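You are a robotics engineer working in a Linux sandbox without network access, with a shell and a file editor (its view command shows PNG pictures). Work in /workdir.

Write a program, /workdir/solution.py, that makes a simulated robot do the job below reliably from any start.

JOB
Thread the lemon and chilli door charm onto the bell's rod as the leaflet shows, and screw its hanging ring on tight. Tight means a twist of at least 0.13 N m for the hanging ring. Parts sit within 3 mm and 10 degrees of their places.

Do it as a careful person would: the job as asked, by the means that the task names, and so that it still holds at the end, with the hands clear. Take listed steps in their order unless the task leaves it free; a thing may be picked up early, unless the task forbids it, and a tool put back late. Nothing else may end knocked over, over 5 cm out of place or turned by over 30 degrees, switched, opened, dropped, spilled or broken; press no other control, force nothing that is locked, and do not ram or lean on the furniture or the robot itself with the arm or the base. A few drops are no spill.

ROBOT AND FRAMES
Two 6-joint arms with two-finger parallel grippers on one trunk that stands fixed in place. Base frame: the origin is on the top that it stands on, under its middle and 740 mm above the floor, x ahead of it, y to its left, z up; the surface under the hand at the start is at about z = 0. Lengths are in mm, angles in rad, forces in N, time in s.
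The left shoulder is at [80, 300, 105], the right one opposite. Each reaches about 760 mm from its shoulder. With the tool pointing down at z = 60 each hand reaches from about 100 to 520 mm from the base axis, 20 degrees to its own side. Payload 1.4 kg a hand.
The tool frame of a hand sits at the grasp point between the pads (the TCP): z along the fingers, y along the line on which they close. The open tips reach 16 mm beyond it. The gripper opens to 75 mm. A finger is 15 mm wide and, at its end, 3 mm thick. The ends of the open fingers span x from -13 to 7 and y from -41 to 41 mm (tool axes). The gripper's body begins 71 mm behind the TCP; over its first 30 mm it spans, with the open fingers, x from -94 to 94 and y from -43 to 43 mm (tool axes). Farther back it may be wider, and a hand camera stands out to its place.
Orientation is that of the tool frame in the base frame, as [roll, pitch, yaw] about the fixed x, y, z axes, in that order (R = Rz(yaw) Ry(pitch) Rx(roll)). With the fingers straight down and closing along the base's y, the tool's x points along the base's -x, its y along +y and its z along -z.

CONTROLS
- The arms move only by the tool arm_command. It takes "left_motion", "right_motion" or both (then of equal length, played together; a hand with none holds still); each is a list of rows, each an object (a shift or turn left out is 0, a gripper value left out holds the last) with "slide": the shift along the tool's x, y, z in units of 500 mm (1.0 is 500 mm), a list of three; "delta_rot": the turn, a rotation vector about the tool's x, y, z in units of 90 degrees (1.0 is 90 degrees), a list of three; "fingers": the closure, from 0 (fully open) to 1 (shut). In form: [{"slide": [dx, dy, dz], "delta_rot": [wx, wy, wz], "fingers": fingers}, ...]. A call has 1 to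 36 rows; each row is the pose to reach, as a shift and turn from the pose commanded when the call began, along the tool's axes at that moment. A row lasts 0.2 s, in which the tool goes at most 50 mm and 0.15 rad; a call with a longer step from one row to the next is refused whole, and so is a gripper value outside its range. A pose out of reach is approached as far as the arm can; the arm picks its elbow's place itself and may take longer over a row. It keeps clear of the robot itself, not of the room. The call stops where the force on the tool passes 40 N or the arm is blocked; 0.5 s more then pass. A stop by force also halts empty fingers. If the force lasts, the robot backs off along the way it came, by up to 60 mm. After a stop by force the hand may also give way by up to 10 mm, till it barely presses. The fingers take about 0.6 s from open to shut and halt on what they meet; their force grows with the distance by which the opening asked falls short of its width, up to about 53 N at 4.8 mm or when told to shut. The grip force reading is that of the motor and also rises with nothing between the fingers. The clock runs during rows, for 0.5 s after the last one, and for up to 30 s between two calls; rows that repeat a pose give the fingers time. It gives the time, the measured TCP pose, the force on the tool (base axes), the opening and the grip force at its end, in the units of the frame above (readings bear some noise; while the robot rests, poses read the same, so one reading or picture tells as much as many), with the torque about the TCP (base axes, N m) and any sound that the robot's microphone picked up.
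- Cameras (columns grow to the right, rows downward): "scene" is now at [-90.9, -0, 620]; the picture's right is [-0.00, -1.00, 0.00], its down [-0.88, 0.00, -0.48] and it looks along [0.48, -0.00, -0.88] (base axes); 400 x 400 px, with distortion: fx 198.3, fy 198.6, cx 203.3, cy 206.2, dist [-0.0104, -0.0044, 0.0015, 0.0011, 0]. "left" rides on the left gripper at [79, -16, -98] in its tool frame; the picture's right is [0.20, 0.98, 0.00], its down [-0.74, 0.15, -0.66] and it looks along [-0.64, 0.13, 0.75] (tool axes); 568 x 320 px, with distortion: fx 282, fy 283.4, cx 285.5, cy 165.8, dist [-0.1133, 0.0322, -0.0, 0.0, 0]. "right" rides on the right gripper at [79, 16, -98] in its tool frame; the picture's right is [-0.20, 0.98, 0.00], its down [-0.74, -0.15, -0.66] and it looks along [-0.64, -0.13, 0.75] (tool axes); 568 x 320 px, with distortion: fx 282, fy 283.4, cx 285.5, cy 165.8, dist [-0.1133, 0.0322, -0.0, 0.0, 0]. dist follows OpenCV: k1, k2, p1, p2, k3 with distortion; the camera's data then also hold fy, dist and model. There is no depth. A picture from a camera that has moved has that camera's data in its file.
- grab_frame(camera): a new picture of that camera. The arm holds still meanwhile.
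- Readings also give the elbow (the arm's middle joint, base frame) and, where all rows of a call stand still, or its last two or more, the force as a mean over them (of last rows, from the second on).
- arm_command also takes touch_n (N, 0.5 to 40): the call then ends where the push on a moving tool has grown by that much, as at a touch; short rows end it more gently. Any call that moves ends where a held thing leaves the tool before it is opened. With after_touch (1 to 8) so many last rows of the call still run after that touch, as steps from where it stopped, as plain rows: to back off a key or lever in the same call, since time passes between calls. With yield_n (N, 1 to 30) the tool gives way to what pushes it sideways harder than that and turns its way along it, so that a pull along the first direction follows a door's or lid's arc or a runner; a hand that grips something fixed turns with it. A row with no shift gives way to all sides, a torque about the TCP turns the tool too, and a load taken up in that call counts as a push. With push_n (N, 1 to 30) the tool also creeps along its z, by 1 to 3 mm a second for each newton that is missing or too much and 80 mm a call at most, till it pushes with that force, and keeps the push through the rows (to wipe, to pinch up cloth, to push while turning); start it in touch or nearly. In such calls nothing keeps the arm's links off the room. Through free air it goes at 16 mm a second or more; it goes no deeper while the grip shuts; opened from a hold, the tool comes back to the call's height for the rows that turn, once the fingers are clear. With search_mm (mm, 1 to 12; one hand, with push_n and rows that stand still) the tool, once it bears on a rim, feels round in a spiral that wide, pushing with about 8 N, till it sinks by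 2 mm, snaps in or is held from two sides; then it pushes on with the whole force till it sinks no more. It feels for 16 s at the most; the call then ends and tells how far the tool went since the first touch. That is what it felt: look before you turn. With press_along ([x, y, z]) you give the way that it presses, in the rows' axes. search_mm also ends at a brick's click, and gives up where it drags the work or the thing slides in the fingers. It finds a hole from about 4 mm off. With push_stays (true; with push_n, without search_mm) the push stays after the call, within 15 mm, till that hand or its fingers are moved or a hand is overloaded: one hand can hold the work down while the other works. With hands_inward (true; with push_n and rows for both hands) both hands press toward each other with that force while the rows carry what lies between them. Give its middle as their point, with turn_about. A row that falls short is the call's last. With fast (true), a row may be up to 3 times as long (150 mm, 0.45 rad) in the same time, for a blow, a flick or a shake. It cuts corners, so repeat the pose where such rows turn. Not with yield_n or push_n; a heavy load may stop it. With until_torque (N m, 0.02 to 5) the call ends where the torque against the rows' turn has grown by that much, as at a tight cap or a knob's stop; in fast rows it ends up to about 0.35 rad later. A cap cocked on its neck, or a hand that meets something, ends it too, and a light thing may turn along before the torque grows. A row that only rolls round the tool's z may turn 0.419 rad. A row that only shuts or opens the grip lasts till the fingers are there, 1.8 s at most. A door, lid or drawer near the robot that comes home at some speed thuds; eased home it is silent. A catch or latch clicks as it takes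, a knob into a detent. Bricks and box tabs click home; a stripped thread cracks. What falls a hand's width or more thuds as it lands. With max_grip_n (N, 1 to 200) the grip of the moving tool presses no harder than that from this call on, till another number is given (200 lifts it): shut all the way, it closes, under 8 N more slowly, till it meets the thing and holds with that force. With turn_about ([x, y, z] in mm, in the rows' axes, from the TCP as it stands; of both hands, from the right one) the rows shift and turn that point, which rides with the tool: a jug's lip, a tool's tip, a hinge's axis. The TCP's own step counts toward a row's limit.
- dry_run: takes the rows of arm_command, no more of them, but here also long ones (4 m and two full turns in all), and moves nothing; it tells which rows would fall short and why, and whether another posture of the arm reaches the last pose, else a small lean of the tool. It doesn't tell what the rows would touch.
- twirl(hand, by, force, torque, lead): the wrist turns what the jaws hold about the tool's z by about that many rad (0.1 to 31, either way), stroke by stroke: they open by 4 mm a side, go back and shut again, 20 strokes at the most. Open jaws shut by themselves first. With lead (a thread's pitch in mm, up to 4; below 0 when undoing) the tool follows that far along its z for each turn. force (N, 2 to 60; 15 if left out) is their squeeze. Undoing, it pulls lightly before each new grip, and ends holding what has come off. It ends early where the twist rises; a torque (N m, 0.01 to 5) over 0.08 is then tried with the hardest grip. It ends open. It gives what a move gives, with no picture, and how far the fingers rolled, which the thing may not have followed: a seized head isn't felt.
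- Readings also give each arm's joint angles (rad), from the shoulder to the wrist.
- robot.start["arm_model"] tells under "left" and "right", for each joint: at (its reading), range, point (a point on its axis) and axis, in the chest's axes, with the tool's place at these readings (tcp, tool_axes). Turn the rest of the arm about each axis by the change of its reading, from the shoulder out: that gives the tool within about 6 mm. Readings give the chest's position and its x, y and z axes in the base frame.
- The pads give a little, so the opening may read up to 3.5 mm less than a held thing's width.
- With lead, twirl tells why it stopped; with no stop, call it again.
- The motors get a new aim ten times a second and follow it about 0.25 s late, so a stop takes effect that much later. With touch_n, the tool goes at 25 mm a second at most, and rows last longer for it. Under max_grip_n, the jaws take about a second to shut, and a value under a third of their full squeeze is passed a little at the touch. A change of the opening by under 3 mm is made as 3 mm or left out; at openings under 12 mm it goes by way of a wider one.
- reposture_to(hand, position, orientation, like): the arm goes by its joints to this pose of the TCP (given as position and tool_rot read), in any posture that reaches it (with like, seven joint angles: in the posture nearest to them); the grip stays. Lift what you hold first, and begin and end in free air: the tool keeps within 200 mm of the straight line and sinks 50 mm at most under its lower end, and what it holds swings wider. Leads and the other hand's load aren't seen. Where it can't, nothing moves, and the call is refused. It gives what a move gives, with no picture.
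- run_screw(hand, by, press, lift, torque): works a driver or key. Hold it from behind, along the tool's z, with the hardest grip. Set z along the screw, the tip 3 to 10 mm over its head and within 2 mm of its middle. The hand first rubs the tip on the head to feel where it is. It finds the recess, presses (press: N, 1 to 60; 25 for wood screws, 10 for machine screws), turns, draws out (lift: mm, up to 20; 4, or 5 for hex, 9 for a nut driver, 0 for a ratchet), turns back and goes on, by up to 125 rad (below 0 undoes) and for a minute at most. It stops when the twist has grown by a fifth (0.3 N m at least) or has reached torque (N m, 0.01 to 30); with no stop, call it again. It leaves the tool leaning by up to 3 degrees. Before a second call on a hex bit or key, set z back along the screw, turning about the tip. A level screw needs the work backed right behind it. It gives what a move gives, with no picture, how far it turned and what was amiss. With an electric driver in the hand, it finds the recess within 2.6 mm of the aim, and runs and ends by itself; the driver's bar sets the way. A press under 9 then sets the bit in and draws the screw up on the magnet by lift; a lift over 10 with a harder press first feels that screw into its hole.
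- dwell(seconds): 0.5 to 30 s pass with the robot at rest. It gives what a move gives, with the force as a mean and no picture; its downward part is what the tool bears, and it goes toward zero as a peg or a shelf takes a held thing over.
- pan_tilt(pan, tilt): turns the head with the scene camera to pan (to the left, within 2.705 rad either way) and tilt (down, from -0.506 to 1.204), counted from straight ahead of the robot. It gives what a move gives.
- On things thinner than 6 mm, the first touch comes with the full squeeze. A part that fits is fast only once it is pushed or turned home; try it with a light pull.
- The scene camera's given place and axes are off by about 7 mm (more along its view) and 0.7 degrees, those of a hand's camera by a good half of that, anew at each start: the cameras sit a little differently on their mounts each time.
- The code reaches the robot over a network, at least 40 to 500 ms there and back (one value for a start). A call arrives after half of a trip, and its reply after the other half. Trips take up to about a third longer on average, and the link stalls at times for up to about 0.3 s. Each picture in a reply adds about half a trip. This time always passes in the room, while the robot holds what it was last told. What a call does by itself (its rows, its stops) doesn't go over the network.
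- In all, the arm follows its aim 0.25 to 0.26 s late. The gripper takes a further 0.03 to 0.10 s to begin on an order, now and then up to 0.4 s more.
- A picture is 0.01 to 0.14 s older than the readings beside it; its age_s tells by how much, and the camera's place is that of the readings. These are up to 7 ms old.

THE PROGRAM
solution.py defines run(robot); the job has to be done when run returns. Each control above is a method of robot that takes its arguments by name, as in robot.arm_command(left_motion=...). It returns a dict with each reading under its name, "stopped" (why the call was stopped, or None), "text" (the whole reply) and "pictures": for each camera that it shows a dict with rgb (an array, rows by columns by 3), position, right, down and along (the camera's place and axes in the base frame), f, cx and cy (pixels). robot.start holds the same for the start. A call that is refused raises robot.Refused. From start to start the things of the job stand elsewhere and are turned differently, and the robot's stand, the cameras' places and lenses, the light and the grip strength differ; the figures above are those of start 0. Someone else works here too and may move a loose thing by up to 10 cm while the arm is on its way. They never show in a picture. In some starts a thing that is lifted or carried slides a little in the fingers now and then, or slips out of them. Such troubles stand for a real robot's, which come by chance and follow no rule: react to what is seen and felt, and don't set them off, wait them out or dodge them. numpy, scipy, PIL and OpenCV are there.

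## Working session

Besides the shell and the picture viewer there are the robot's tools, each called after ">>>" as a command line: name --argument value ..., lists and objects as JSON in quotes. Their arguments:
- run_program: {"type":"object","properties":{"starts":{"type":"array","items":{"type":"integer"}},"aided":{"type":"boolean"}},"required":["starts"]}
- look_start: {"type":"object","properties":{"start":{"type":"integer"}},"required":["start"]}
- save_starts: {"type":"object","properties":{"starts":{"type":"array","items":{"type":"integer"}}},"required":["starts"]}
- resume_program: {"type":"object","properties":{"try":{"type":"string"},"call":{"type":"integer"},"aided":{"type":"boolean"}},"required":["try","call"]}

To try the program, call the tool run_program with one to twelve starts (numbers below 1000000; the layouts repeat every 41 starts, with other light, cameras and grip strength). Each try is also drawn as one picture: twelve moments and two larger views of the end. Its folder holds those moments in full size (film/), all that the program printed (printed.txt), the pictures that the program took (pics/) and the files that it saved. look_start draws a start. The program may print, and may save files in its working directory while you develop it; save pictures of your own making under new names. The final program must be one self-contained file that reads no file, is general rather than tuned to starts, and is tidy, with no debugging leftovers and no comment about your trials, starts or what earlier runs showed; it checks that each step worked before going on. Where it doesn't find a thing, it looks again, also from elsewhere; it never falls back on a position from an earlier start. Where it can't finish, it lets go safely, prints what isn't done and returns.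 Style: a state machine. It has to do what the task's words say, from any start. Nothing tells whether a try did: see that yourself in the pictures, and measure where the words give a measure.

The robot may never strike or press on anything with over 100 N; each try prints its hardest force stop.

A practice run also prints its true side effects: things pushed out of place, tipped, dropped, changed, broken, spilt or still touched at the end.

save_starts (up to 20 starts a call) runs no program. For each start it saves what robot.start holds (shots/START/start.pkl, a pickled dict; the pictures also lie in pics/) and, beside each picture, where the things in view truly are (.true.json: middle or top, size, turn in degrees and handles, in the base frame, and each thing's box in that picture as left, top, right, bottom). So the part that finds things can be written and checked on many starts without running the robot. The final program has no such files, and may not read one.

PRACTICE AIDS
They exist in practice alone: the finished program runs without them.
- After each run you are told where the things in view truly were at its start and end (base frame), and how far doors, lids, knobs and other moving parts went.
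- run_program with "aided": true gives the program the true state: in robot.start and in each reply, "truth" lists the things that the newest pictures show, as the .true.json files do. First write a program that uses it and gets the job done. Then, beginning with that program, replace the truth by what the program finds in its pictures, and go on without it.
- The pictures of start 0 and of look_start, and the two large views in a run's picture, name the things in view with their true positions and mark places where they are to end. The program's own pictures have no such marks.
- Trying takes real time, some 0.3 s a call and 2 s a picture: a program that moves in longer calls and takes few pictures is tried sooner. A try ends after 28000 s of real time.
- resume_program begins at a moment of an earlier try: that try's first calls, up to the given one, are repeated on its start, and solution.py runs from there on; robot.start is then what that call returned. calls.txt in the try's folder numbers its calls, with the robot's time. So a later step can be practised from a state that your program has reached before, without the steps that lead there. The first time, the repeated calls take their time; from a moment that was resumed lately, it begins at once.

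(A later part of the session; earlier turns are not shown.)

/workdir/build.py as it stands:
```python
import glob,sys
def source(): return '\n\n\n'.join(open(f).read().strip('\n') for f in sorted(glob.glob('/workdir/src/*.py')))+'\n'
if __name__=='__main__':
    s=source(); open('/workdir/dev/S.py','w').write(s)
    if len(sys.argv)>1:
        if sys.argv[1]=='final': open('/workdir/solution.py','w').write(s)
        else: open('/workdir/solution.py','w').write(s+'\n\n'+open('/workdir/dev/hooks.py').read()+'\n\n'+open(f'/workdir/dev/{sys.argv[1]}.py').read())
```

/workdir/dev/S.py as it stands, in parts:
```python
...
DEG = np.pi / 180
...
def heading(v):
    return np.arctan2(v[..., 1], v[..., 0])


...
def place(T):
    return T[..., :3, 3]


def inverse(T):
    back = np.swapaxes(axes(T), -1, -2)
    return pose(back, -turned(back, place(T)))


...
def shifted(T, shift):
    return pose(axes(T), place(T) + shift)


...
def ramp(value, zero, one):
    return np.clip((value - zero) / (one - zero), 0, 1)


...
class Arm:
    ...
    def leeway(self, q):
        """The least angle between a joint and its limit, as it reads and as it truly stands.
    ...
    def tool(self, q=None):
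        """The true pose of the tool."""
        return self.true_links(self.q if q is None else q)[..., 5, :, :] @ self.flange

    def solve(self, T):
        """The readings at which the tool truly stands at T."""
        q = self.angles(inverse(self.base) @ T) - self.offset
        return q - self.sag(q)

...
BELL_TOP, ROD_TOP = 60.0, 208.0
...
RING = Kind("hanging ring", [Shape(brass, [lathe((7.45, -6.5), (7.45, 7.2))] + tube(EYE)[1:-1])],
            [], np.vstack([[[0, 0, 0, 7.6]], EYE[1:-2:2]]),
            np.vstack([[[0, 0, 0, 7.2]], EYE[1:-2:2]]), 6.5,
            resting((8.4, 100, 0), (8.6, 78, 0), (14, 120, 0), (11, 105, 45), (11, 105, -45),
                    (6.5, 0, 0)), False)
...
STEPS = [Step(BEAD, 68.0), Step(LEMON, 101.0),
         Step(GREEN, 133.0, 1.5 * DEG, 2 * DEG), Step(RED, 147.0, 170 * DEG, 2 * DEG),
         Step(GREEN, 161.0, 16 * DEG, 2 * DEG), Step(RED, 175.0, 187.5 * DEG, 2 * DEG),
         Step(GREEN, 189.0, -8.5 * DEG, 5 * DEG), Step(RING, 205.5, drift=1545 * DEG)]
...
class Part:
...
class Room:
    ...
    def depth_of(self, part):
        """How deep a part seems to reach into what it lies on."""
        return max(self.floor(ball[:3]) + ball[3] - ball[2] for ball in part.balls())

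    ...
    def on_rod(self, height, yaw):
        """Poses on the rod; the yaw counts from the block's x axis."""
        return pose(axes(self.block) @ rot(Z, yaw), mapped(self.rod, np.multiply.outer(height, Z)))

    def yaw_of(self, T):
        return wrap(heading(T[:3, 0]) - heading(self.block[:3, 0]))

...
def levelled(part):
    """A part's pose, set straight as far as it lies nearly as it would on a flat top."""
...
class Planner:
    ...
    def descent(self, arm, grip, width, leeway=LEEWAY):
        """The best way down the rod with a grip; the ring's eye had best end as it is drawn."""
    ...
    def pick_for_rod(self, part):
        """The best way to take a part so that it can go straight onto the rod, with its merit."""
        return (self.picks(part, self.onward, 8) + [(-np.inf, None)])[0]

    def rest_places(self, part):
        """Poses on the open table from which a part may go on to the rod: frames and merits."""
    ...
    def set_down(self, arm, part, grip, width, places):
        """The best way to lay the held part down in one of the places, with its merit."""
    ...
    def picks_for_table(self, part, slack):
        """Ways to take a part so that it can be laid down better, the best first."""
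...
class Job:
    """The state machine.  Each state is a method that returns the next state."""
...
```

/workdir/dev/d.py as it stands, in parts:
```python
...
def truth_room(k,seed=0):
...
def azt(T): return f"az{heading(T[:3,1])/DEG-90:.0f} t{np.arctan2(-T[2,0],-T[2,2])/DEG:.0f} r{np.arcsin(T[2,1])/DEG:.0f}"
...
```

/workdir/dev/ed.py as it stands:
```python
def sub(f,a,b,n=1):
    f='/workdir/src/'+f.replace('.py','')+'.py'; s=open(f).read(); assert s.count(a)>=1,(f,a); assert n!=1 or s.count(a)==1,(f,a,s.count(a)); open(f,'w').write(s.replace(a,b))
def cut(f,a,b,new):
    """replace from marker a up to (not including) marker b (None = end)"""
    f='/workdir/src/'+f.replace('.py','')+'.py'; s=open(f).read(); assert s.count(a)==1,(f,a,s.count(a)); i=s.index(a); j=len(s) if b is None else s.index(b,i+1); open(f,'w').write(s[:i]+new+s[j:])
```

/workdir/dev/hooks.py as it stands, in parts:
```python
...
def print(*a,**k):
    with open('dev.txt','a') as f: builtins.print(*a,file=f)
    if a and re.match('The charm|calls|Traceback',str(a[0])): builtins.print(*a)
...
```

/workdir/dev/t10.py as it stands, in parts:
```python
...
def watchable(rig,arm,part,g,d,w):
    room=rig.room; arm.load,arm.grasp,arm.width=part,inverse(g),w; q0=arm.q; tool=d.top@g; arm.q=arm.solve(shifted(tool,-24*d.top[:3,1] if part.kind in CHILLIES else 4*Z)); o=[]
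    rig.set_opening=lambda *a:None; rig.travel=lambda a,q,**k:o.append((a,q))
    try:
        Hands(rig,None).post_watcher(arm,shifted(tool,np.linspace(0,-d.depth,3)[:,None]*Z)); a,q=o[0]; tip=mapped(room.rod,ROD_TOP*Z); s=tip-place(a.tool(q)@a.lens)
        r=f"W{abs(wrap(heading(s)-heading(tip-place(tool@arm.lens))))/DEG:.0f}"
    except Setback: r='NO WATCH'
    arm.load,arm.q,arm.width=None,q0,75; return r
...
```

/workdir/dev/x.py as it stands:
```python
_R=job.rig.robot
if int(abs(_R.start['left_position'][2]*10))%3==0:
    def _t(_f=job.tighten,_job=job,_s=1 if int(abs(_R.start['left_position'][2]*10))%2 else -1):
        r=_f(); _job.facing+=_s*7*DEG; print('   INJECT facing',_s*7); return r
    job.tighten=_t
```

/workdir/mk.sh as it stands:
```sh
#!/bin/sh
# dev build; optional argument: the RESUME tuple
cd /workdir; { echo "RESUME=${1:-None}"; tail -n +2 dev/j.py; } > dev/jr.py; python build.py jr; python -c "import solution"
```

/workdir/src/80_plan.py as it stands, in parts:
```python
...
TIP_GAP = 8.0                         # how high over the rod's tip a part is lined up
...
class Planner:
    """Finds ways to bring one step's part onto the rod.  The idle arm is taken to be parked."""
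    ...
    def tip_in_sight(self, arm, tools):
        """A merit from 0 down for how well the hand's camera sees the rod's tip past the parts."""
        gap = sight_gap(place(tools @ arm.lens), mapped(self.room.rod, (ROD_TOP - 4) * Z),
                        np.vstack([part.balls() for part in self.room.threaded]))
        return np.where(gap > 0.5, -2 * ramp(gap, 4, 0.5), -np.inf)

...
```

```bash
cd /workdir && python build.py && cat > dev/y2.py <<'E'
from d import *
import sys
done=set()
for k in range(41):
    rig=truth_room(k); room=rig.room
    key=(*place(room.block)[:2].round(),round(heading(room.block[:3,0])/DEG))
    if key in done: continue
    done.add(key); room.loose=[]
    room.threaded=[Part(s.kind,room.on_rod(s.seat,(s.yaw or 0)+s.drift)) for s in STEPS[:-1]]
    P=Planner(room,STEPS[-1]); print(k,tuple(map(int,key)))
    for arm in room.arms:
        s=' '+arm.name[0]
        for g in range(5,19,2):
            tools=shifted((room.on_rod(ROD_TOP+TIP_GAP+6.5,STEPS[-1].drift+np.array([0,np.pi]))@P.grips.tool[g])[:,None],-np.array([0,17])[:,None]*Z)
            q=arm.solve(tools); j=np.argmax(arm.leeway(q).min(1))
            s+=f' | t{35+5*g} lw{arm.leeway(q)[j].min():.2f} q6 {q[j,0,5]:.1f} tip{P.tip_in_sight(arm,tools[:,:1])[j,0]:.1f}'
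        print(s)
E
cd dev && timeout 560 python y2.py; grep -n -B3 -A3 "1.2 \* np.abs(q" ../src/80_plan.py
```

```text
0 (236, -10, -90)
 l | t60 lw0.99 q6 -0.2 tip-0.0 | t70 lw0.83 q6 -0.2 tip-0.0 | t80 lw0.63 q6 -0.1 tip-0.0 | t90 lw0.44 q6 -0.0 tip-0.0 | t100 lw0.27 q6 0.1 tip-0.8 | t110 lw0.12 q6 0.2 tip-inf | t120 lw-0.46 q6 0.3 tip-inf
 r | t60 lw0.41 q6 -0.9 tip-0.0 | t70 lw0.24 q6 -0.8 tip-0.0 | t80 lw0.08 q6 -0.6 tip-0.0 | t90 lw-0.00 q6 -0.0 tip-inf | t100 lw-0.18 q6 0.7 tip-inf | t110 lw-0.78 q6 1.0 tip-inf | t120 lw-1.09 q6 1.1 tip-inf
1 (286, 90, -90)
 l | t60 lw0.59 q6 -0.6 tip-0.0 | t70 lw0.44 q6 -0.5 tip-0.0 | t80 lw0.31 q6 -0.3 tip-0.0 | t90 lw0.24 q6 -0.0 tip-0.0 | t100 lw0.23 q6 0.3 tip-0.8 | t110 lw-0.35 q6 0.6 tip-inf | t120 lw-0.92 q6 0.8 tip-inf
 r | t60 lw0.49 q6 -0.7 tip-0.0 | t70 lw0.35 q6 -0.6 tip-0.0 | t80 lw0.24 q6 -0.3 tip-0.0 | t90 lw0.18 q6 -0.0 tip-inf | t100 lw0.21 q6 0.4 tip-inf | t110 lw-0.30 q6 0.7 tip-inf | t120 lw-0.64 q6 0.8 tip-inf
2 (236, 90, -90)
 l | t60 lw0.68 q6 -0.5 tip-0.0 | t70 lw0.53 q6 -0.4 tip-0.0 | t80 lw0.40 q6 -0.2 tip-0.0 | t90 lw0.32 q6 0.0 tip-0.0 | t100 lw0.14 q6 0.3 tip-0.8 | t110 lw-0.06 q6 0.5 tip-inf | t120 lw-0.88 q6 0.7 tip-inf
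 r | t60 lw0.56 q6 -0.6 tip-0.0 | t70 lw0.44 q6 -0.5 tip-0.0 | t80 lw0.33 q6 -0.3 tip-0.0 | t90 lw0.28 q6 0.0 tip-inf | t100 lw0.28 q6 0.3 tip-inf | t110 lw-0.24 q6 0.6 tip-inf | t120 lw-0.62 q6 0.7 tip-inf
3 (245, -52, -45)
 l | t60 lw0.66 q6 0.5 tip-0.0 | t70 lw0.55 q6 0.4 tip-0.0 | t80 lw0.46 q6 0.2 tip-0.0 | t90 lw0.41 q6 -0.0 tip-0.0 | t100 lw0.37 q6 -0.2 tip-0.8 | t110 lw-0.17 q6 -0.4 tip-inf | t120 lw-0.61 q6 -0.6 tip-inf
 r | t60 lw-0.62 q6 2.1 tip-0.0 | t70 lw-0.79 q6 2.4 tip-0.0 | t80 lw-1.00 q6 2.8 tip-0.0 | t90 lw-1.22 q6 -3.1 tip-1.5 | t100 lw-1.39 q6 -2.8 tip-inf | t110 lw-1.51 q6 2.7 tip-inf | t120 lw-1.57 q6 2.5 tip-inf
4 (286, 40, -90)
 l | t60 lw0.74 q6 -0.4 tip-0.0 | t70 lw0.63 q6 -0.3 tip-0.0 | t80 lw0.54 q6 -0.2 tip-0.0 | t90 lw0.46 q6 -0.0 tip-0.0 | t100 lw0.29 q6 0.2 tip-0.8 | t110 lw-0.09 q6 0.4 tip-inf | t120 lw-0.65 q6 0.5 tip-inf
 r | t60 lw0.42 q6 -0.8 tip-0.0 | t70 lw0.27 q6 -0.7 tip-0.0 | t80 lw0.13 q6 -0.5 tip-0.0 | t90 lw0.06 q6 0.0 tip-inf | t100 lw0.01 q6 0.5 tip-inf | t110 lw-0.54 q6 0.9 tip-inf | t120 lw-0.85 q6 1.0 tip-inf
7 (286, 140, -90)
 l | t60 lw0.43 q6 -0.8 tip-0.0 | t70 lw0.24 q6 -0.8 tip-0.0 | t80 lw0.07 q6 -0.6 tip-0.0 | t90 lw-0.03 q6 0.0 tip-0.0 | t100 lw-0.24 q6 0.8 tip-0.8 | t110 lw-0.95 q6 1.1 tip-inf | t120 lw-1.31 q6 1.2 tip-inf
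 r | t60 lw0.55 q6 -0.6 tip-0.0 | t70 lw0.43 q6 -0.5 tip-0.0 | t80 lw0.33 q6 -0.3 tip-0.0 | t90 lw0.29 q6 -0.0 tip-inf | t100 lw0.30 q6 0.3 tip-inf | t110 lw-0.13 q6 0.5 tip-inf | t120 lw-0.46 q6 0.7 tip-inf
8 (236, 40, -90)
 l | t60 lw0.86 q6 -0.3 tip-0.0 | t70 lw0.76 q6 -0.2 tip-0.0 | t80 lw0.57 q6 -0.1 tip-0.0 | t90 lw0.38 q6 -0.0 tip-0.0 | t100 lw0.19 q6 0.2 tip-0.8 | t110 lw0.05 q6 0.3 tip-inf | t120 lw-0.58 q6 0.4 tip-inf
 r | t60 lw0.49 q6 -0.7 tip-0.0 | t70 lw0.34 q6 -0.6 tip-0.0 | t80 lw0.22 q6 -0.4 tip-0.0 | t90 lw0.16 q6 0.0 tip-inf | t100 lw0.14 q6 0.4 tip-inf | t110 lw-0.45 q6 0.7 tip-inf | t120 lw-0.83 q6 0.9 tip-inf
13 (286, -10, -90)
 l | t60 lw0.87 q6 -0.3 tip-0.0 | t70 lw0.79 q6 -0.2 tip-0.0 | t80 lw0.71 q6 -0.1 tip-0.0 | t90 lw0.53 q6 0.0 tip-0.0 | t100 lw0.37 q6 0.1 tip-0.9 | t110 lw-0.00 q6 0.3 tip-inf | t120 lw-0.50 q6 0.4 tip-inf
 r | t60 lw0.36 q6 -1.0 tip-0.0 | t70 lw0.18 q6 -1.0 tip-0.0 | t80 lw0.02 q6 -0.7 tip-0.2 | t90 lw-0.08 q6 -0.0 tip-inf | t100 lw-0.43 q6 0.9 tip-inf | t110 lw-0.89 q6 1.2 tip-inf | t120 lw-1.10 q6 1.3 tip-inf
18 (286, -60, -90)
 l | t60 lw0.97 q6 -0.2 tip-0.0 | t70 lw0.91 q6 -0.2 tip-0.0 | t80 lw0.80 q6 -0.1 tip-0.0 | t90 lw0.62 q6 -0.0 tip-0.0 | t100 lw0.49 q6 0.1 tip-0.8 | t110 lw0.04 q6 0.2 tip-inf | t120 lw-0.39 q6 0.3 tip-inf
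 r | t60 lw0.18 q6 -1.3 tip-0.0 | t70 lw0.12 q6 -1.3 tip-0.0 | t80 lw-0.06 q6 -1.4 tip-0.0 | t90 lw-1.11 q6 3.1 tip-inf | t100 lw-1.24 q6 1.7 tip-inf | t110 lw-1.30 q6 1.6 tip-inf | t120 lw-1.37 q6 1.6 tip-inf
140-        tops = self.room.on_rod(top, yaws + step.drift)
141-        tools = shifted((tops @ grip)[:, None], -depths[:, None] * Z)
142-        q = arm.solve(tools)
143:        along = np.minimum.accumulate(ease(arm, q, leeway), axis=1) - 1.2 * np.abs(q[:, :1, 5])
144-        if self.kind is RING:
145-            along += self.tip_in_sight(arm, tools[:, :1])
146-            along -= ramp(np.abs(np.sin(yaws))[:, None], 0, 0.3)
```

```bash
cd /workdir && grep -h "line_up.*depth 17" runs/0[3-6]*/dev.txt | sed 's/.*az//' | awk '{print substr($2,2), "az"$1, $3}' | sort -n | tr '\n' ';' | fold -w 200; echo; python - <<'E'
import sys; sys.path.insert(0,'dev')
from ed import *
sub('80_plan','''            along += self.tip_in_sight(arm, tools[:, :1])
            along -= ramp(np.abs(np.sin(yaws))[:, None], 0, 0.3)
''','''            as_drawn = (np.abs(np.sin(yaws)) < 0.1) & (arm.leeway(q).min(axis=1) > 0.12)
            along += self.tip_in_sight(arm, tools[:, :1]) - 2.5 * ~as_drawn[:, None]
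''')
E
python build.py; cat > dev/y3.py <<'E'
from d import *
import sys
from t10 import watchable
for k in map(int,sys.argv[1:]):
    rig=truth_room(k); room=rig.room
    room.loose=[p for p in room.loose if p.kind is RING]
    if not room.loose: print(k,'no ring'); continue
    part=room.loose[0]; part.pose=shifted(part.pose,np.clip(room.depth_of(part),-2,3.5)*Z)
    room.threaded=[Part(s.kind,room.on_rod(s.seat,(s.yaw or 0)+s.drift)) for s in STEPS[:-1]]
    P=Planner(room,STEPS[-1]); s=f'{k} {place(room.block)[:2].round()}'
    for it in range(3):
        m,r=P.pick_for_rod(part)
        if r and r.cost<3: break
        r2=next((x[1] for sl in Job.SLACKS for x in P.picks_for_table(part,sl)),None)
        if r2 is None: r=None; break
        _,d=P.set_down(r2.arm,part,inverse(r2.frame)@r2.way[-1],r2.width,P.rest_places(part))
        if d is None: r=None; s+=' put away'; break
        part.pose=d.frame; part.pose=levelled(part); s+=' +'
    if r:
        g=inverse(r.frame)@r.way[-1]; d=P.descent(r.arm,g,r.width,.01)
        s+=f' m {m:.1f} cost {r.cost:.1f} {r.arm.name} pick {azt(r.way[-1])} rod {azt(d.top@g)} end {(room.yaw_of(d.top)-STEPS[-1].drift+.01)%np.pi/DEG-.6:.0f} {watchable(rig,r.arm,part,g,d,r.width)}'
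    print(s,flush=True)
E
cd dev; nproc; seq 0 40 | timeout 560 xargs -P 4 -n 6 python y3.py | sort -n
```

```text
35 az-61 r-0;66 az-61 r-36;67 az-66 r-40;70 az-24 r-37;76 az-58 r0;76 az-58 r2;79 az48 r1;80 az-92 r1;81 az-74 r-20;81 az50 r-1;82 az-31 r3;85 az-26 r0;85 az-32 r21;85 az-79 r-0;86 az-79 r-0;87 az-27 
r-42;88 az-73 r2;89 az-18 r-3;90 az-30 r0;90 az-31 r2;91 az-31 r1;91 az-71 r2;91 az-75 r-1;92 az-51 r0;92 az-60 r1;93 az-47 r2;93 az-48 r0;93 az-49 r-0;93 az-60 r7;93 az52 r-7;94 az-14 r-40;94 az-44 r
7;94 az-60 r7;95 az-31 r1;95 az-31 r7;95 az-33 r2;95 az-46 r6;95 az-59 r6;95 az-61 r4;95 az-63 r7;95 az44 r-3;95 az59 r-1;95 az59 r-2;96 az-16 r-40;96 az-44 r24;96 az-48 r-1;96 az-57 r3;96 az-60 r3;96
 az-60 r3;96 az-61 r4;96 az-61 r4;96 az-76 r2;97 az-17 r-43;97 az-35 r2;97 az-35 r5;97 az-44 r-1;97 az-44 r0;97 az-45 r3;97 az-45 r5;97 az-46 r2;97 az-47 r1;97 az-47 r3;97 az-50 r2;97 az44 r-2;97 az46
 r-5;97 az47 r-2;98 az-45 r4;98 az42 r-2;99 az-43 r25;99 az-46 r0;99 az-55 r0;99 az-75 r2;100 az-24 r-22;100 az-59 r-1;101 az-18 r-39;101 az-20 r-15;101 az-28 r-0;101 az-31 r3;101 az-32 r2;101 az-33 r
5;101 az-73 r2;101 az61 r1;102 az-18 r-41;102 az-24 r-23;102 az-31 r-0;102 az-47 r2;103 az-31 r-20;103 az-33 r0;105 az-25 r23;105 az-27 r21;105 az-27 r21;105 az-31 r-22;105 az-57 r2;105 az-59 r4;106 a
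z-27 r20;107 az-33 r-21;108 az46 r21;111 az-36 r-1;111 az-38 r-2;116 az-49 r-24;
2
0 [236. -10.] + m -0.8 cost 0.8 left pick az-240 t-10 r-0 rod az-75 t90 r0 end -0 W92
1 [286.  90.] m -0.8 cost 0.8 left pick az-2 t-10 r-0 rod az-75 t90 r-0 end -0 W93
2 [236.  90.] m -3.2 cost 0.2 left pick az11 t-11 r9 rod az-75 t90 r-40 end -0 W89
3 [245. -52.] m -0.8 cost 0.8 left pick az-105 t-10 r-0 rod az-30 t90 r-0 end -0 W100
4 [286.  40.] m -1.3 cost 1.0 left pick az-259 t-1 r-0 rod az-75 t85 r0 end -0 W95
5 [236.  90.] m -3.5 cost 1.0 left pick az12 t-0 r-0 rod az-75 t90 r-40 end -0 W90
6 [286.  90.] m -1.6 cost 1.0 left pick az20 t-13 r-0 rod az-75 t70 r-0 end -0 W99
7 [286. 140.] + m -1.7 cost 1.0 right pick az-15 t-20 r-0 rod az-255 t80 r-0 end -0 W97
8 [236.  40.] m -0.8 cost 0.8 left pick az-125 t-10 r-0 rod az-75 t90 r0 end -0 W95
9 [286.  40.] m -2.2 cost 0.5 left pick az-83 t-2 r12 rod az-63 t85 r-0 end -0 W92
10 [236. -10.] m -1.1 cost 1.0 left pick az39 t-0 r-0 rod az-75 t80 r-0 end -0 W98
11 [236.  90.] + m -0.8 cost 0.8 left pick az-30 t-10 r-0 rod az-75 t90 r0 end -0 W104
12 [236. -10.] m -1.0 cost 1.0 left pick az54 t4 r-0 rod az-75 t90 r0 end -0 W92
13 [286. -10.] m -3.3 cost 0.5 right pick az-193 t-5 r-0 rod az45 t95 r0 end 120 W91
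14 [286.  40.] m -1.2 cost 1.0 left pick az-101 t4 r-0 rod az-75 t80 r-0 end -0 W95
15 [236.  90.] + m -0.8 cost 0.8 left pick az-240 t-10 r-0 rod az-75 t90 r0 end -0 W98
16 [286. 140.] m -3.4 cost 1.0 left pick az-109 t-23 r10 rod az-63 t100 r-0 end -0 W99
17 [286.  40.] m -1.5 cost 1.0 left pick az84 t-32 r-0 rod az-75 t90 r-0 end -0 W95
18 [286. -60.] + m -0.8 cost 0.8 left pick az-90 t-10 r-0 rod az-75 t90 r0 end -0 W94
19 [236.  40.] m -0.8 cost 0.8 left pick az-1 t-10 r-0 rod az-75 t90 r0 end -0 W95
20 [286. 140.] + m -1.7 cost 1.0 right pick az-30 t-20 r-0 rod az-255 t80 r0 end -0 W97
21 [236.  40.] + m -0.8 cost 0.8 left pick az-60 t-10 r-0 rod az-75 t90 r0 end -0 W95
22 [286.  40.] m -1.2 cost 0.8 left pick az-256 t-15 r-0 rod az-75 t85 r0 end -0 W95
23 [286. 140.] m -3.7 cost 0.8 left pick az-108 t-11 r3 rod az-75 t75 r40 end -0 W120
24 [286. 140.] m -3.0 cost 0.5 left pick az-260 t-5 r-0 rod az-30 t95 r0 end 45 W103
25 [286.  40.] + m -0.8 cost 0.8 left pick az15 t-10 r-0 rod az-75 t90 r0 end -0 W95
26 [286.  40.] m -2.9 cost 1.8 left pick az-15 t-10 r-0 rod az-75 t100 r0 end -0 W93
27 [286.  40.] m -5.7 cost 1.0 left pick az1 t-15 r-10 rod az-30 t105 r20 end 45 W102
28 [286.  40.] + m -1.2 cost 1.0 left pick az60 t-20 r-0 rod az-75 t80 r0 end -0 W86
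29 [286.  40.] m -0.8 cost 0.8 left pick az44 t-10 r-0 rod az-75 t90 r0 end -0 W95
30 [286. -10.] m -0.8 cost 0.8 left pick az48 t6 r-0 rod az-75 t85 r-0 end -0 W100
31 [286.  40.] put away
32 [236.  90.] m -5.9 cost 1.8 left pick az-147 t-19 r-12 rod az-57 t85 r-0 end 30 W96
33 [286.  40.] + m -0.8 cost 0.8 left pick az30 t-10 r-0 rod az-75 t90 r0 end -0 W95
34 [286.  40.] m -4.8 cost 0.8 left pick az-109 t10 r-0 rod az-45 t110 r0 end 30 W96
35 [236. -10.] m -2.2 cost 0.5 left pick az-134 t5 r-0 rod az-75 t105 r0 end -0 W95
36 [236.  40.] m -1.0 cost 1.0 left pick az-79 t3 r-0 rod az-75 t90 r0 end -0 W95
37 [286. -10.] m -2.4 cost 1.0 left pick az-74 t-9 r3 rod az-75 t90 r-20 end -0 W109
38 [286.  40.] m -0.8 cost 0.8 left pick az48 t-10 r-0 rod az-75 t90 r0 end -0 W95
39 [286. -10.] m -1.1 cost 1.0 left pick az80 t-0 r-0 rod az-75 t85 r-0 end -0 W100
40 [236.  40.] m -5.2 cost 1.0 left pick az5 t1 r-3 rod az-30 t100 r20 end 45 W89
```

```bash
cd /workdir && sed -n '/def rest_places/,$p' src/80_plan.py; rm dev/x.py; ./mk.sh && echo ok; python -c "print([574+k for k in (2,5,6,7,13,15,16,20,23,24,27,35)])"
```

```text
    def rest_places(self, part):
        """Poses on the open table from which a part may go on to the rod: frames and merits."""
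        spots = self.room.open_spots(part, 62 if self.kind in CHILLIES else 48)
        turns = pose(rot(Z, np.arange(24) * 15 * DEG))[:, None] @ self.rests
        poses = shifted(turns.reshape(-1, 4, 4)[None], spots[:, None]).reshape(-1, 4, 4)
        frames = poses[:, None] @ look_alikes(self.kind, 2)
        ways = [(arm, g, onward[g]) for arm, onward in self.onward.items()
                for g in np.flatnonzero(np.isfinite(onward) & (self.grips.cost == 0))]
        merit = np.array([self.low_merit(arm, frames @ self.grips.tool[g]) + onward
                          for arm, g, onward in ways]).reshape(len(ways), *frames.shape[:2])
        checked = {}

        def leads_on(k):
            if k not in checked:
                checked[k] = any(self.way_down(ways[w][0], part, frames[k, f],
                                               frames[k, f] @ self.grips.tool[ways[w][1]],
                                               self.grips.width[ways[w][1]])
                                 for w, f in best_first(merit[:, k], 1))
            return checked[k]

        return frames, merit.max(axis=(0, 2), initial=-np.inf), leads_on

    def set_down(self, arm, part, grip, width, places):
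        """The best way to lay the held part down in one of the places, with its merit."""
        frames, onward, leads_on = places
        merit, hopeful = np.full(frames.shape[:2], -np.inf), np.isfinite(onward)
        way = norm(place(frames[hopeful]) - place(part.pose))
        merit[hopeful] = (self.low_merit(arm, frames[hopeful] @ grip) + onward[hopeful, None]
                          - way / 800)
        for k in best_first(merit, 40):
            reach = leads_on(k[0]) and self.way_down(arm, part, frames[k], frames[k] @ grip, width)
            if reach:
                return merit[k] - reach.cost, reach
        return -np.inf, None

    def picks_for_table(self, part, slack):
        """Ways to take a part so that it can be laid down better, the best first."""
        places, options = self.rest_places(part), []
        rests = (self.rests[:, None] @ look_alikes(self.kind, 2)).reshape(-1, 1, 4, 4)
        at_rest = uprightness(rests @ self.grips.tool).max(axis=0, initial=-8)
        for merit, reach in self.picks(part, dict.fromkeys(self.room.arms, at_rest), 40, slack):
            grip = inverse(reach.frame) @ reach.way[-1]
            merit += max(self.set_down(reach.arm, part, grip, reach.width, places)[0], -25)
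            options.append((merit, reach))
        return sorted(options, key=lambda option: -option[0])

    def picks_for_passing(self, part, slack):
        """Ways to take a chilli that lies rolled over so that the other hand can right it.

        The fingers take one end, best by two flat sides, and have their narrow edge to the rest.
        """
        if abs(part.roll()) < 60 * DEG:
            return []
        tools = self.grips.tool
        by_end = mapped(tools, PAD)[:, 0] * np.sign(tools[:, 0, 0]) < -15
        roll = np.abs(np.arctan2(tools[:, 1, 2], -tools[:, 2, 2]))
        firmness = self.grips.width / 2 - 5 * np.abs(np.sin(2 * roll))
        bonus = np.where(by_end & (roll > 65 * DEG), firmness, -np.inf)
        return self.picks(part, dict.fromkeys(self.room.arms, bonus), 10, slack)

    def passing(self, giver, rng, count=3000):
        """How the other hand takes a held chilli right side up.

        Returns the giver's way, from where it holds the chilli out, and the taker's reach.
        """
        room, grips, taker = self.room, self.grips, self.room.other(giver)
        hands = moved_balls(giver.grasp @ grips.tool, hand_balls(taker.side, giver.width))
        between = ball_gap(hands, hand_balls(giver.side, giver.width)) - ARM_MARGIN
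        useful = np.flatnonzero((uprightness(grips.tool) > -0.5) & (between > 3))
        spots = rng.uniform([100, -150, 100], [420, 150, 330], (count, 3))
        aside, tilt, roll = rng.uniform([-1, 0.6, -2], [1, 2, 2], (count, 3)).T
        R = tool_axes(heading(spots - giver.point[0]) + aside, tilt) @ rot(Z, roll)
        offers, back = pose(R, spots), pose(p=np.outer([0, -30, -60], Z))
        given = offers[:, None] @ back
        taken = ((offers @ giver.grasp)[:, None] @ grips.tool[useful])[:, :, None] @ back
        q_given, q_taken = giver.solve(given), taker.solve(taken)
        merit = ease(giver, q_given).min(axis=-1) - spots[:, 2] / 100
        merit = merit[:, None] + ease(taker, q_taken).min(axis=-1) + between[useful] / 8
        for k, g in best_first(merit, 600):
            width = grips.width[useful[g]]
            apart = ball_gap(arm_balls(taker, q_taken[k, g], width, as_read=True),
                             arm_balls(giver, q_given[k], giver.width, as_read=True)[0])
            if (apart.min() > ARM_MARGIN + 2
                    and room.clearance(giver, q_given[k], taker.parked).min() > TRAVEL_MARGIN
                    and room.clearance(taker, q_taken[k, g], giver.parked).min() > TRAVEL_MARGIN):
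                return given[k], Reach(taker, offers[k] @ giver.grasp, taken[k, g, ::-1], width,
                                       width + 24)
        raise Setback(f"the {self.kind.name} can't be passed to the other hand")
ok
[576, 579, 580, 581, 587, 589, 590, 594, 597, 598, 601, 609]
```

>>> run_program --starts '[576,579,580,581,587,589,590,594,597,598,601,609]' --aided true

```text
start 576: the program ran to its end; ended at 1540 s after 737 calls; force stops 0; side effects: none; picture: runs/068_start576/film.png
truly, at the start (base frame, mm): coal bead middle [312.0, 365.0, 18.0], turned -23.0 degrees; resin lemon middle [179.0, 467.0, 24.0], turned 15.0 degrees; resin chilli middle [121.0, -115.0, 7.0], turned -128.0 degrees; resin chilli middle [321.0, -109.0, 11.0], turned -95.0 degrees; resin chilli middle [231.0, -111.0, 11.0], turned 86.0 degrees; resin chilli middle [278.0, -109.0, 11.0], turned -86.0 degrees; resin chilli middle [360.0, -111.0, 11.0], turned 94.0 degrees; hanging ring middle [189.0, 207.0, 15.0], turned 62.0 degrees; lemon board middle [246.0, 290.0, 12.0], turned -90.0 degrees; charm leaflet middle [527.0, 126.0, 133.0], turned -92.0 degrees; chilli tray middle [276.0, -110.0, 6.0], turned -90.0 degrees; bell rod middle [236.0, 90.0, 114.0], turned -90.0 degrees; threading block middle [236.0, 90.0, 14.0], turned -90.0 degrees
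truly, at the end (base frame, mm): coal bead middle [238.0, 90.0, 68.0], turned -158.0 degrees; resin lemon middle [237.0, 90.0, 101.0], turned -11.0 degrees; resin chilli middle [239.0, 87.0, 133.0], turned -90.0 degrees; resin chilli middle [235.0, 94.0, 175.0], turned 96.0 degrees; resin chilli middle [240.0, 87.0, 161.0], turned -76.0 degrees; resin chilli middle [236.0, 94.0, 147.0], turned 79.0 degrees; resin chilli middle [239.0, 86.0, 189.0], turned -100.0 degrees; hanging ring middle [237.0, 90.0, 217.0], turned -89.0 degrees; lemon board middle [247.0, 293.0, 12.0], turned -91.0 degrees; bell rod middle [237.0, 90.0, 114.0], turned -91.0 degrees; threading block middle [236.0, 90.0, 14.0], turned -90.0 degrees; chilli tray middle [276.0, -110.0, 6.0], turned -90.0 degrees
The charm is threaded and its ring is tight.
calls 737 t 1539.8 real 1761 cpu 81

start 579: the program ran to its end; ended at 1428 s after 677 calls; force stops 0; side effects: none; picture: runs/068_start579/film.png
truly, at the start (base frame, mm): coal bead middle [246.0, 227.0, 18.0], turned 173.0 degrees; resin lemon middle [230.0, 484.0, 22.0], turned 169.0 degrees; resin chilli middle [192.0, -108.0, 11.0], turned -84.0 degrees; resin chilli middle [321.0, -109.0, 11.0], turned -95.0 degrees; resin chilli middle [123.0, -204.0, 7.0], turned -104.0 degrees; resin chilli middle [278.0, -109.0, 11.0], turned -86.0 degrees; resin chilli middle [360.0, -111.0, 11.0], turned 94.0 degrees; hanging ring middle [177.0, 245.0, 13.0], turned 62.0 degrees; lemon board middle [257.0, 289.0, 12.0], turned -95.0 degrees; chilli tray middle [276.0, -110.0, 6.0], turned -90.0 degrees; bell rod middle [236.0, 90.0, 114.0], turned -90.0 degrees; threading block middle [236.0, 90.0, 14.0], turned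 -90.0 degrees; charm leaflet middle [548.0, 39.0, 133.0], turned -89.0 degrees
truly, at the end (base frame, mm): resin lemon middle [236.0, 89.0, 101.0], turned 1.0 degrees; resin chilli middle [238.0, 85.0, 133.0], turned -87.0 degrees; resin chilli middle [235.0, 93.0, 147.0], turned 82.0 degrees; resin chilli middle [239.0, 86.0, 161.0], turned -73.0 degrees; resin chilli middle [234.0, 92.0, 175.0], turned 99.0 degrees; resin chilli middle [238.0, 85.0, 189.0], turned -99.0 degrees; hanging ring middle [236.0, 89.0, 217.0], turned -131.0 degrees; lemon board middle [257.0, 288.0, 12.0], turned -95.0 degrees; chilli tray middle [276.0, -110.0, 6.0], turned -90.0 degrees; bell rod middle [236.0, 89.0, 114.0], turned -88.0 degrees; threading block middle [236.0, 90.0, 14.0], turned -90.0 degrees
The charm is threaded and its ring is tight.
calls 677 t 1428.3 real 1696 cpu 61

start 580: the program ran to its end; ended at 1518 s after 719 calls; force stops 0; side effects: none; picture: runs/068_start580/film.png
truly, at the start (base frame, mm): coal bead middle [250.0, 366.0, 18.0], turned 94.0 degrees; resin lemon middle [420.0, 298.0, 22.0], turned -55.0 degrees; resin chilli middle [284.0, -213.0, 7.0], turned -10.0 degrees; resin chilli middle [370.0, -109.0, 11.0], turned -95.0 degrees; resin chilli middle [281.0, -111.0, 11.0], turned 86.0 degrees; resin chilli middle [328.0, -109.0, 11.0], turned -86.0 degrees; resin chilli middle [410.0, -111.0, 11.0], turned 94.0 degrees; hanging ring middle [346.0, 198.0, 10.0], turned 110.0 degrees; lemon board middle [296.0, 290.0, 12.0], turned -90.0 degrees; chilli tray middle [326.0, -110.0, 6.0], turned -90.0 degrees; charm leaflet middle [567.0, 119.0, 133.0], turned -88.0 degrees; bell rod middle [286.0, 90.0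, 114.0], turned -90.0 degrees; threading block middle [286.0, 90.0, 14.0], turned -90.0 degrees
truly, at the end (base frame, mm): coal bead middle [286.0, 91.0, 68.0], turned 79.0 degrees; resin lemon middle [286.0, 91.0, 101.0], turned 28.0 degrees; resin chilli middle [289.0, 88.0, 161.0], turned -76.0 degrees; resin chilli middle [284.0, 95.0, 175.0], turned 96.0 degrees; resin chilli middle [287.0, 87.0, 189.0], turned -99.0 degrees; resin chilli middle [285.0, 95.0, 147.0], turned 79.0 degrees; resin chilli middle [288.0, 88.0, 133.0], turned -90.0 degrees; hanging ring middle [286.0, 91.0, 217.0], turned -78.0 degrees; lemon board middle [296.0, 290.0, 12.0], turned -90.0 degrees; bell rod middle [286.0, 91.0, 114.0], turned -90.0 degrees; chilli tray middle [328.0, -110.0, 6.0], turned -90.0 degrees; threading block middle [286.0, 90.0, 14.0], turned -90.0 degrees
The charm is threaded and its ring is tight.
calls 719 t 1518.1 real 1731 cpu 70

start 581: the program ran to its end; ended at 1814 s after 737 calls; force stops 0; side effects: none; picture: runs/068_start581/film.png
truly, at the start (base frame, mm): coal bead middle [264.0, 326.0, 18.0], turned 103.0 degrees; resin lemon middle [292.0, 421.0, 35.0], turned 61.0 degrees; resin chilli middle [242.0, -58.0, 11.0], turned -84.0 degrees; resin chilli middle [371.0, -59.0, 11.0], turned -95.0 degrees; resin chilli middle [281.0, -61.0, 11.0], turned 86.0 degrees; resin chilli middle [328.0, -59.0, 11.0], turned -86.0 degrees; resin chilli middle [410.0, -61.0, 11.0], turned 94.0 degrees; hanging ring middle [213.0, 300.0, 13.0], turned -50.0 degrees; lemon board middle [296.0, 340.0, 12.0], turned -90.0 degrees; bell rod middle [286.0, 140.0, 114.0], turned -90.0 degrees; threading block middle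 [286.0, 140.0, 14.0], turned -90.0 degrees; chilli tray middle [326.0, -60.0, 6.0], turned -90.0 degrees; charm leaflet middle [566.0, 79.0, 133.0], turned -90.0 degrees
truly, at the end (base frame, mm): resin lemon middle [285.0, 140.0, 101.0], turned -69.0 degrees; resin chilli middle [287.0, 137.0, 133.0], turned -91.0 degrees; resin chilli middle [283.0, 144.0, 175.0], turned 94.0 degrees; resin chilli middle [288.0, 137.0, 161.0], turned -77.0 degrees; resin chilli middle [284.0, 144.0, 147.0], turned 78.0 degrees; resin chilli middle [286.0, 136.0, 189.0], turned -100.0 degrees; hanging ring middle [285.0, 140.0, 217.0], turned 92.0 degrees; lemon board middle [296.0, 340.0, 12.0], turned -90.0 degrees; bell rod middle [285.0, 140.0, 114.0], turned -92.0 degrees; threading block middle [286.0, 140.0, 14.0], turned -90.0 degrees
The charm is threaded and its ring is tight.
calls 737 t 1813.7 real 2003 cpu 69

start 587: the program ran to its end; ended at 1402 s after 625 calls; force stops 0; side effects: none; picture: runs/068_start587/film.png
truly, at the start (base frame, mm): coal bead middle [385.0, 175.0, 10.0], turned -152.0 degrees; resin lemon middle [287.0, 266.0, 35.0], turned 99.0 degrees; resin chilli middle [262.0, -248.0, 12.0], turned -111.0 degrees; resin chilli middle [371.0, -209.0, 11.0], turned -95.0 degrees; resin chilli middle [175.0, -247.0, 7.0], turned 108.0 degrees; resin chilli middle [328.0, -209.0, 11.0], turned -86.0 degrees; resin chilli middle [410.0, -211.0, 11.0], turned 94.0 degrees; hanging ring middle [235.0, 142.0, 16.0], turned -103.0 degrees; chilli tray middle [326.0, -210.0, 6.0], turned -90.0 degrees; lemon board middle [292.0, 203.0, 12.0], turned -86.0 degrees; bell rod middle [286.0, -10.0, 114.0], turned -90.0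 degrees; charm leaflet middle [575.0, -28.0, 133.0], turned -93.0 degrees; threading block middle [286.0, -10.0, 14.0], turned -90.0 degrees
truly, at the end (base frame, mm): resin lemon middle [285.0, -10.0, 101.0], turned 122.0 degrees; resin chilli middle [287.0, -14.0, 133.0], turned -93.0 degrees; resin chilli middle [283.0, -6.0, 175.0], turned 94.0 degrees; resin chilli middle [288.0, -13.0, 161.0], turned -78.0 degrees; resin chilli middle [284.0, -6.0, 147.0], turned 77.0 degrees; resin chilli middle [287.0, -14.0, 189.0], turned -100.0 degrees; hanging ring middle [285.0, -10.0, 217.0], turned 47.0 degrees; chilli tray middle [326.0, -210.0, 6.0], turned -90.0 degrees; lemon board middle [292.0, 203.0, 12.0], turned -86.0 degrees
The charm is threaded and its ring is tight.
calls 625 t 1401.7 real 1711 cpu 52

start 589: the program ran to its end; ended at 1421 s after 690 calls; force stops 0; side effects: none; picture: runs/068_start589/film.png
truly, at the start (base frame, mm): coal bead middle [239.0, 316.0, 18.0], turned 88.0 degrees; resin lemon middle [414.0, 352.0, 22.0], turned -97.0 degrees; resin chilli middle [192.0, -108.0, 11.0], turned -84.0 degrees; resin chilli middle [321.0, -109.0, 11.0], turned -95.0 degrees; resin chilli middle [231.0, -111.0, 11.0], turned 86.0 degrees; resin chilli middle [278.0, -109.0, 11.0], turned -86.0 degrees; resin chilli middle [360.0, -111.0, 11.0], turned 94.0 degrees; hanging ring middle [149.0, 306.0, 14.0], turned -124.0 degrees; lemon board middle [236.0, 284.0, 12.0], turned -78.0 degrees; chilli tray middle [276.0, -110.0, 6.0], turned -90.0 degrees; bell rod middle [236.0, 90.0, 114.0], turned -90.0 degrees; threading block middle [236.0, 90.0, 14.0], turned -90.0 degrees; charm leaflet middle [536.0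, -29.0, 133.0], turned -94.0 degrees
truly, at the end (base frame, mm): coal bead middle [237.0, 91.0, 68.0], turned 108.0 degrees; resin lemon middle [236.0, 91.0, 101.0], turned -174.0 degrees; resin chilli middle [239.0, 88.0, 161.0], turned -73.0 degrees; resin chilli middle [233.0, 94.0, 175.0], turned 99.0 degrees; resin chilli middle [238.0, 87.0, 133.0], turned -88.0 degrees; resin chilli middle [235.0, 95.0, 147.0], turned 82.0 degrees; resin chilli middle [237.0, 87.0, 189.0], turned -100.0 degrees; hanging ring middle [236.0, 91.0, 217.0], turned -85.0 degrees; lemon board middle [236.0, 284.0, 12.0], turned -78.0 degrees; bell rod middle [236.0, 91.0, 114.0], turned -87.0 degrees; chilli tray middle [277.0, -110.0, 6.0], turned -90.0 degrees; threading block middle [236.0, 90.0, 14.0], turned -90.0 degrees
The charm is threaded and its ring is tight.
calls 690 t 1420.8 real 1630 cpu 67

start 590: the program ran to its end; ended at 1535 s after 729 calls; force stops 0; side effects: none; picture: runs/068_start590/film.png
truly, at the start (base frame, mm): resin lemon middle [365.0, 337.0, 35.0], turned 86.0 degrees; resin chilli middle [185.0, -68.0, 7.0], turned -74.0 degrees; resin chilli middle [369.0, -41.0, 11.0], turned -91.0 degrees; resin chilli middle [281.0, -49.0, 11.0], turned 90.0 degrees; resin chilli middle [327.0, -43.0, 11.0], turned -82.0 degrees; resin chilli middle [409.0, -41.0, 11.0], turned 98.0 degrees; hanging ring middle [211.0, 272.0, 12.0], turned -13.0 degrees; lemon board middle [300.0, 342.0, 12.0], turned -100.0 degrees; bell rod middle [286.0, 140.0, 114.0], turned -90.0 degrees; threading block middle [286.0, 140.0, 14.0], turned -90.0 degrees; charm leaflet middle [575.0, 137.0, 133.0], turned -90.0 degrees; chilli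 tray middle [325.0, -45.0, 6.0], turned -86.0 degrees
truly, at the end (base frame, mm): coal bead middle [287.0, 141.0, 68.0], turned 23.0 degrees; resin lemon middle [286.0, 141.0, 101.0], turned 49.0 degrees; resin chilli middle [288.0, 137.0, 133.0], turned -88.0 degrees; resin chilli middle [285.0, 145.0, 147.0], turned 81.0 degrees; resin chilli middle [289.0, 138.0, 161.0], turned -72.0 degrees; resin chilli middle [284.0, 144.0, 175.0], turned 94.0 degrees; resin chilli middle [288.0, 137.0, 189.0], turned -98.0 degrees; hanging ring middle [287.0, 141.0, 217.0], turned 80.0 degrees; lemon board middle [300.0, 342.0, 12.0], turned -100.0 degrees; bell rod middle [287.0, 141.0, 114.0], turned -88.0 degrees; threading block middle [286.0, 140.0, 14.0], turned -90.0 degrees
The charm is threaded and its ring is tight.
calls 729 t 1534.9 real 1786 cpu 86

start 594: the program ran to its end; ended at 1463 s after 706 calls; force stops 0; side effects: none; picture: runs/068_start594/film.png
truly, at the start (base frame, mm): resin lemon middle [348.0, 326.0, 35.0], turned -137.0 degrees; resin chilli middle [246.0, -83.0, 11.0], turned 86.0 degrees; resin chilli middle [371.0, -59.0, 11.0], turned -95.0 degrees; resin chilli middle [170.0, -95.0, 7.0], turned -112.0 degrees; resin chilli middle [328.0, -59.0, 11.0], turned -86.0 degrees; resin chilli middle [410.0, -61.0, 11.0], turned 94.0 degrees; hanging ring middle [285.0, 426.0, 9.0], turned 124.0 degrees; lemon board middle [281.0, 328.0, 12.0], turned -87.0 degrees; bell rod middle [286.0, 140.0, 114.0], turned -90.0 degrees; threading block middle [286.0, 140.0, 14.0], turned -90.0 degrees; charm leaflet middle [572.0, 162.0, 133.0], turned -88.0 degrees; chilli tray middle [326.0, -60.0, 6.0], turned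 -90.0 degrees
truly, at the end (base frame, mm): resin lemon middle [287.0, 140.0, 101.0], turned 113.0 degrees; resin chilli middle [290.0, 136.0, 161.0], turned -75.0 degrees; resin chilli middle [285.0, 143.0, 175.0], turned 97.0 degrees; resin chilli middle [289.0, 135.0, 133.0], turned -89.0 degrees; resin chilli middle [286.0, 143.0, 147.0], turned 80.0 degrees; resin chilli middle [289.0, 135.0, 189.0], turned -100.0 degrees; hanging ring middle [287.0, 139.0, 217.0], turned -44.0 degrees; lemon board middle [281.0, 328.0, 12.0], turned -87.0 degrees; bell rod middle [287.0, 139.0, 114.0], turned -89.0 degrees; threading block middle [286.0, 140.0, 14.0], turned -90.0 degrees
The charm is threaded and its ring is tight.
calls 706 t 1462.5 real 1674 cpu 56

start 597: the program ran to its end; ended at 1717 s after 727 calls; force stops 0; side effects: none; picture: runs/068_start597/film.png
truly, at the start (base frame, mm): coal bead middle [291.0, 230.0, 11.0], turned 178.0 degrees; resin lemon middle [281.0, 325.0, 35.0], turned 134.0 degrees; resin chilli middle [173.0, -44.0, 7.0], turned 104.0 degrees; resin chilli middle [371.0, -59.0, 11.0], turned -95.0 degrees; resin chilli middle [281.0, -61.0, 11.0], turned 86.0 degrees; resin chilli middle [328.0, -59.0, 11.0], turned -86.0 degrees; resin chilli middle [410.0, -61.0, 11.0], turned 94.0 degrees; hanging ring middle [210.0, 268.0, 9.0], turned 22.0 degrees; lemon board middle [296.0, 340.0, 12.0], turned -90.0 degrees; charm leaflet middle [576.0, 204.0, 133.0], turned -94.0 degrees; bell rod middle [286.0, 140.0, 114.0], turned -90.0 degrees; threading block middle [286.0, 140.0, 14.0], turned -90.0 degrees; chilli tray middle [326.0, -60.0, 6.0], turned -90.0 degrees
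truly, at the end (base frame, mm): resin lemon middle [286.0, 142.0, 101.0], turned 25.0 degrees; resin chilli middle [290.0, 138.0, 161.0], turned -73.0 degrees; resin chilli middle [284.0, 145.0, 175.0], turned 98.0 degrees; resin chilli middle [289.0, 138.0, 133.0], turned -87.0 degrees; resin chilli middle [285.0, 145.0, 147.0], turned 82.0 degrees; resin chilli middle [288.0, 137.0, 189.0], turned -99.0 degrees; hanging ring middle [286.0, 141.0, 217.0], turned -34.0 degrees; lemon board middle [296.0, 340.0, 12.0], turned -90.0 degrees; bell rod middle [286.0, 141.0, 114.0], turned -88.0 degrees; threading block middle [286.0, 140.0, 14.0], turned -90.0 degrees; charm leaflet middle [576.0, 204.0, 133.0], turned -94.0 degrees
The charm is threaded and its ring is tight.
calls 727 t 1716.7 real 1878 cpu 63

start 598: the program ran to its end; ended at 1751 s after 687 calls; force stops 0; side effects: none; picture: runs/068_start598/film.png
truly, at the start (base frame, mm): resin lemon middle [313.0, 410.0, 35.0], turned -103.0 degrees; resin chilli middle [250.0, -50.0, 11.0], turned -93.0 degrees; resin chilli middle [371.0, -59.0, 11.0], turned -95.0 degrees; resin chilli middle [175.0, -164.0, 7.0], turned -68.0 degrees; resin chilli middle [328.0, -59.0, 11.0], turned -86.0 degrees; resin chilli middle [410.0, -61.0, 11.0], turned 94.0 degrees; hanging ring middle [221.0, 271.0, 16.0], turned -170.0 degrees; lemon board middle [288.0, 342.0, 12.0], turned -93.0 degrees; bell rod middle [286.0, 140.0, 114.0], turned -90.0 degrees; threading block middle [286.0, 140.0, 14.0], turned -90.0 degrees; charm leaflet middle [590.0, 171.0, 133.0], turned -88.0 degrees; chilli tray middle [326.0, -60.0, 6.0], turned -90.0 degrees
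truly, at the end (base frame, mm): coal bead middle [286.0, 140.0, 68.0], turned 123.0 degrees; resin lemon middle [286.0, 140.0, 101.0], turned 164.0 degrees; resin chilli middle [288.0, 136.0, 189.0], turned -99.0 degrees; resin chilli middle [284.0, 144.0, 175.0], turned 98.0 degrees; resin chilli middle [288.0, 137.0, 133.0], turned -88.0 degrees; resin chilli middle [285.0, 144.0, 147.0], turned 81.0 degrees; resin chilli middle [289.0, 138.0, 161.0], turned -74.0 degrees; hanging ring middle [286.0, 140.0, 217.0], turned -34.0 degrees; lemon board middle [288.0, 342.0, 12.0], turned -93.0 degrees; bell rod middle [286.0, 140.0, 114.0], turned -90.0 degrees; threading block middle [286.0, 140.0, 14.0], turned -90.0 degrees
The charm is threaded and its ring is tight.
calls 687 t 1750.8 real 1928 cpu 69

start 601: the program ran to its end; ended at 1745 s after 744 calls; force stops 0; side effects: none; picture: runs/068_start601/film.png
truly, at the start (base frame, mm): coal bead middle [266.0, 264.0, 18.0], turned -29.0 degrees; resin chilli middle [173.0, -185.0, 7.0], turned 89.0 degrees; resin chilli middle [371.0, -159.0, 11.0], turned -95.0 degrees; resin chilli middle [281.0, -161.0, 11.0], turned 86.0 degrees; resin chilli middle [328.0, -159.0, 11.0], turned -86.0 degrees; resin chilli middle [410.0, -161.0, 11.0], turned 94.0 degrees; hanging ring middle [363.0, 237.0, 12.0], turned 108.0 degrees; lemon board middle [277.0, 240.0, 12.0], turned -85.0 degrees; chilli tray middle [326.0, -160.0, 6.0], turned -90.0 degrees; charm leaflet middle [574.0, -65.0, 133.0], turned -89.0 degrees; bell rod middle [286.0, 40.0, 114.0], turned -90.0 degrees; threading block middle [286.0, 40.0, 14.0], turned -90.0 degrees
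truly, at the end (base frame, mm): coal bead middle [287.0, 40.0, 68.0], turned -121.0 degrees; resin lemon middle [287.0, 41.0, 101.0], turned 58.0 degrees; resin chilli middle [290.0, 37.0, 161.0], turned -76.0 degrees; resin chilli middle [286.0, 44.0, 175.0], turned 94.0 degrees; resin chilli middle [289.0, 36.0, 189.0], turned -100.0 degrees; resin chilli middle [287.0, 44.0, 147.0], turned 79.0 degrees; resin chilli middle [289.0, 36.0, 133.0], turned -91.0 degrees; hanging ring middle [287.0, 40.0, 217.0], turned -88.0 degrees; lemon board middle [277.0, 240.0, 12.0], turned -85.0 degrees; chilli tray middle [326.0, -160.0, 6.0], turned -90.0 degrees
The charm is threaded and its ring is tight.
calls 744 t 1744.8 real 1903 cpu 71

start 609: the program ran to its end; ended at 1470 s after 670 calls; force stops 0; side effects: none; picture: runs/068_start609/film.png
truly, at the start (base frame, mm): coal bead middle [323.0, 131.0, 18.0], turned -1.0 degrees; resin lemon middle [285.0, 215.0, 35.0], turned -86.0 degrees; resin chilli middle [120.0, -203.0, 7.0], turned -72.0 degrees; resin chilli middle [321.0, -209.0, 11.0], turned -95.0 degrees; resin chilli middle [181.0, -244.0, 11.0], turned -82.0 degrees; resin chilli middle [278.0, -209.0, 11.0], turned -86.0 degrees; resin chilli middle [360.0, -211.0, 11.0], turned 94.0 degrees; hanging ring middle [212.0, 245.0, 16.0], turned -44.0 degrees; chilli tray middle [276.0, -210.0, 6.0], turned -90.0 degrees; lemon board middle [253.0, 172.0, 12.0], turned -86.0 degrees; charm leaflet middle [543.0, 70.0, 133.0], turned -92.0 degrees; bell rod middle [236.0, -10.0, 114.0], turned -90.0 degrees; threading block middle [236.0, -10.0, 14.0], turned -90.0 degrees
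truly, at the end (base frame, mm): resin lemon middle [236.0, -11.0, 101.0], turned -162.0 degrees; resin chilli middle [239.0, -14.0, 161.0], turned -77.0 degrees; resin chilli middle [234.0, -7.0, 175.0], turned 94.0 degrees; resin chilli middle [238.0, -14.0, 133.0], turned -91.0 degrees; resin chilli middle [235.0, -7.0, 147.0], turned 77.0 degrees; resin chilli middle [237.0, -15.0, 189.0], turned -100.0 degrees; hanging ring middle [236.0, -11.0, 217.0], turned -97.0 degrees; chilli tray middle [276.0, -210.0, 6.0], turned -90.0 degrees; lemon board middle [253.0, 173.0, 12.0], turned -86.0 degrees
The charm is threaded and its ring is tight.
calls 670 t 1470.0 real 1670 cpu 58
```

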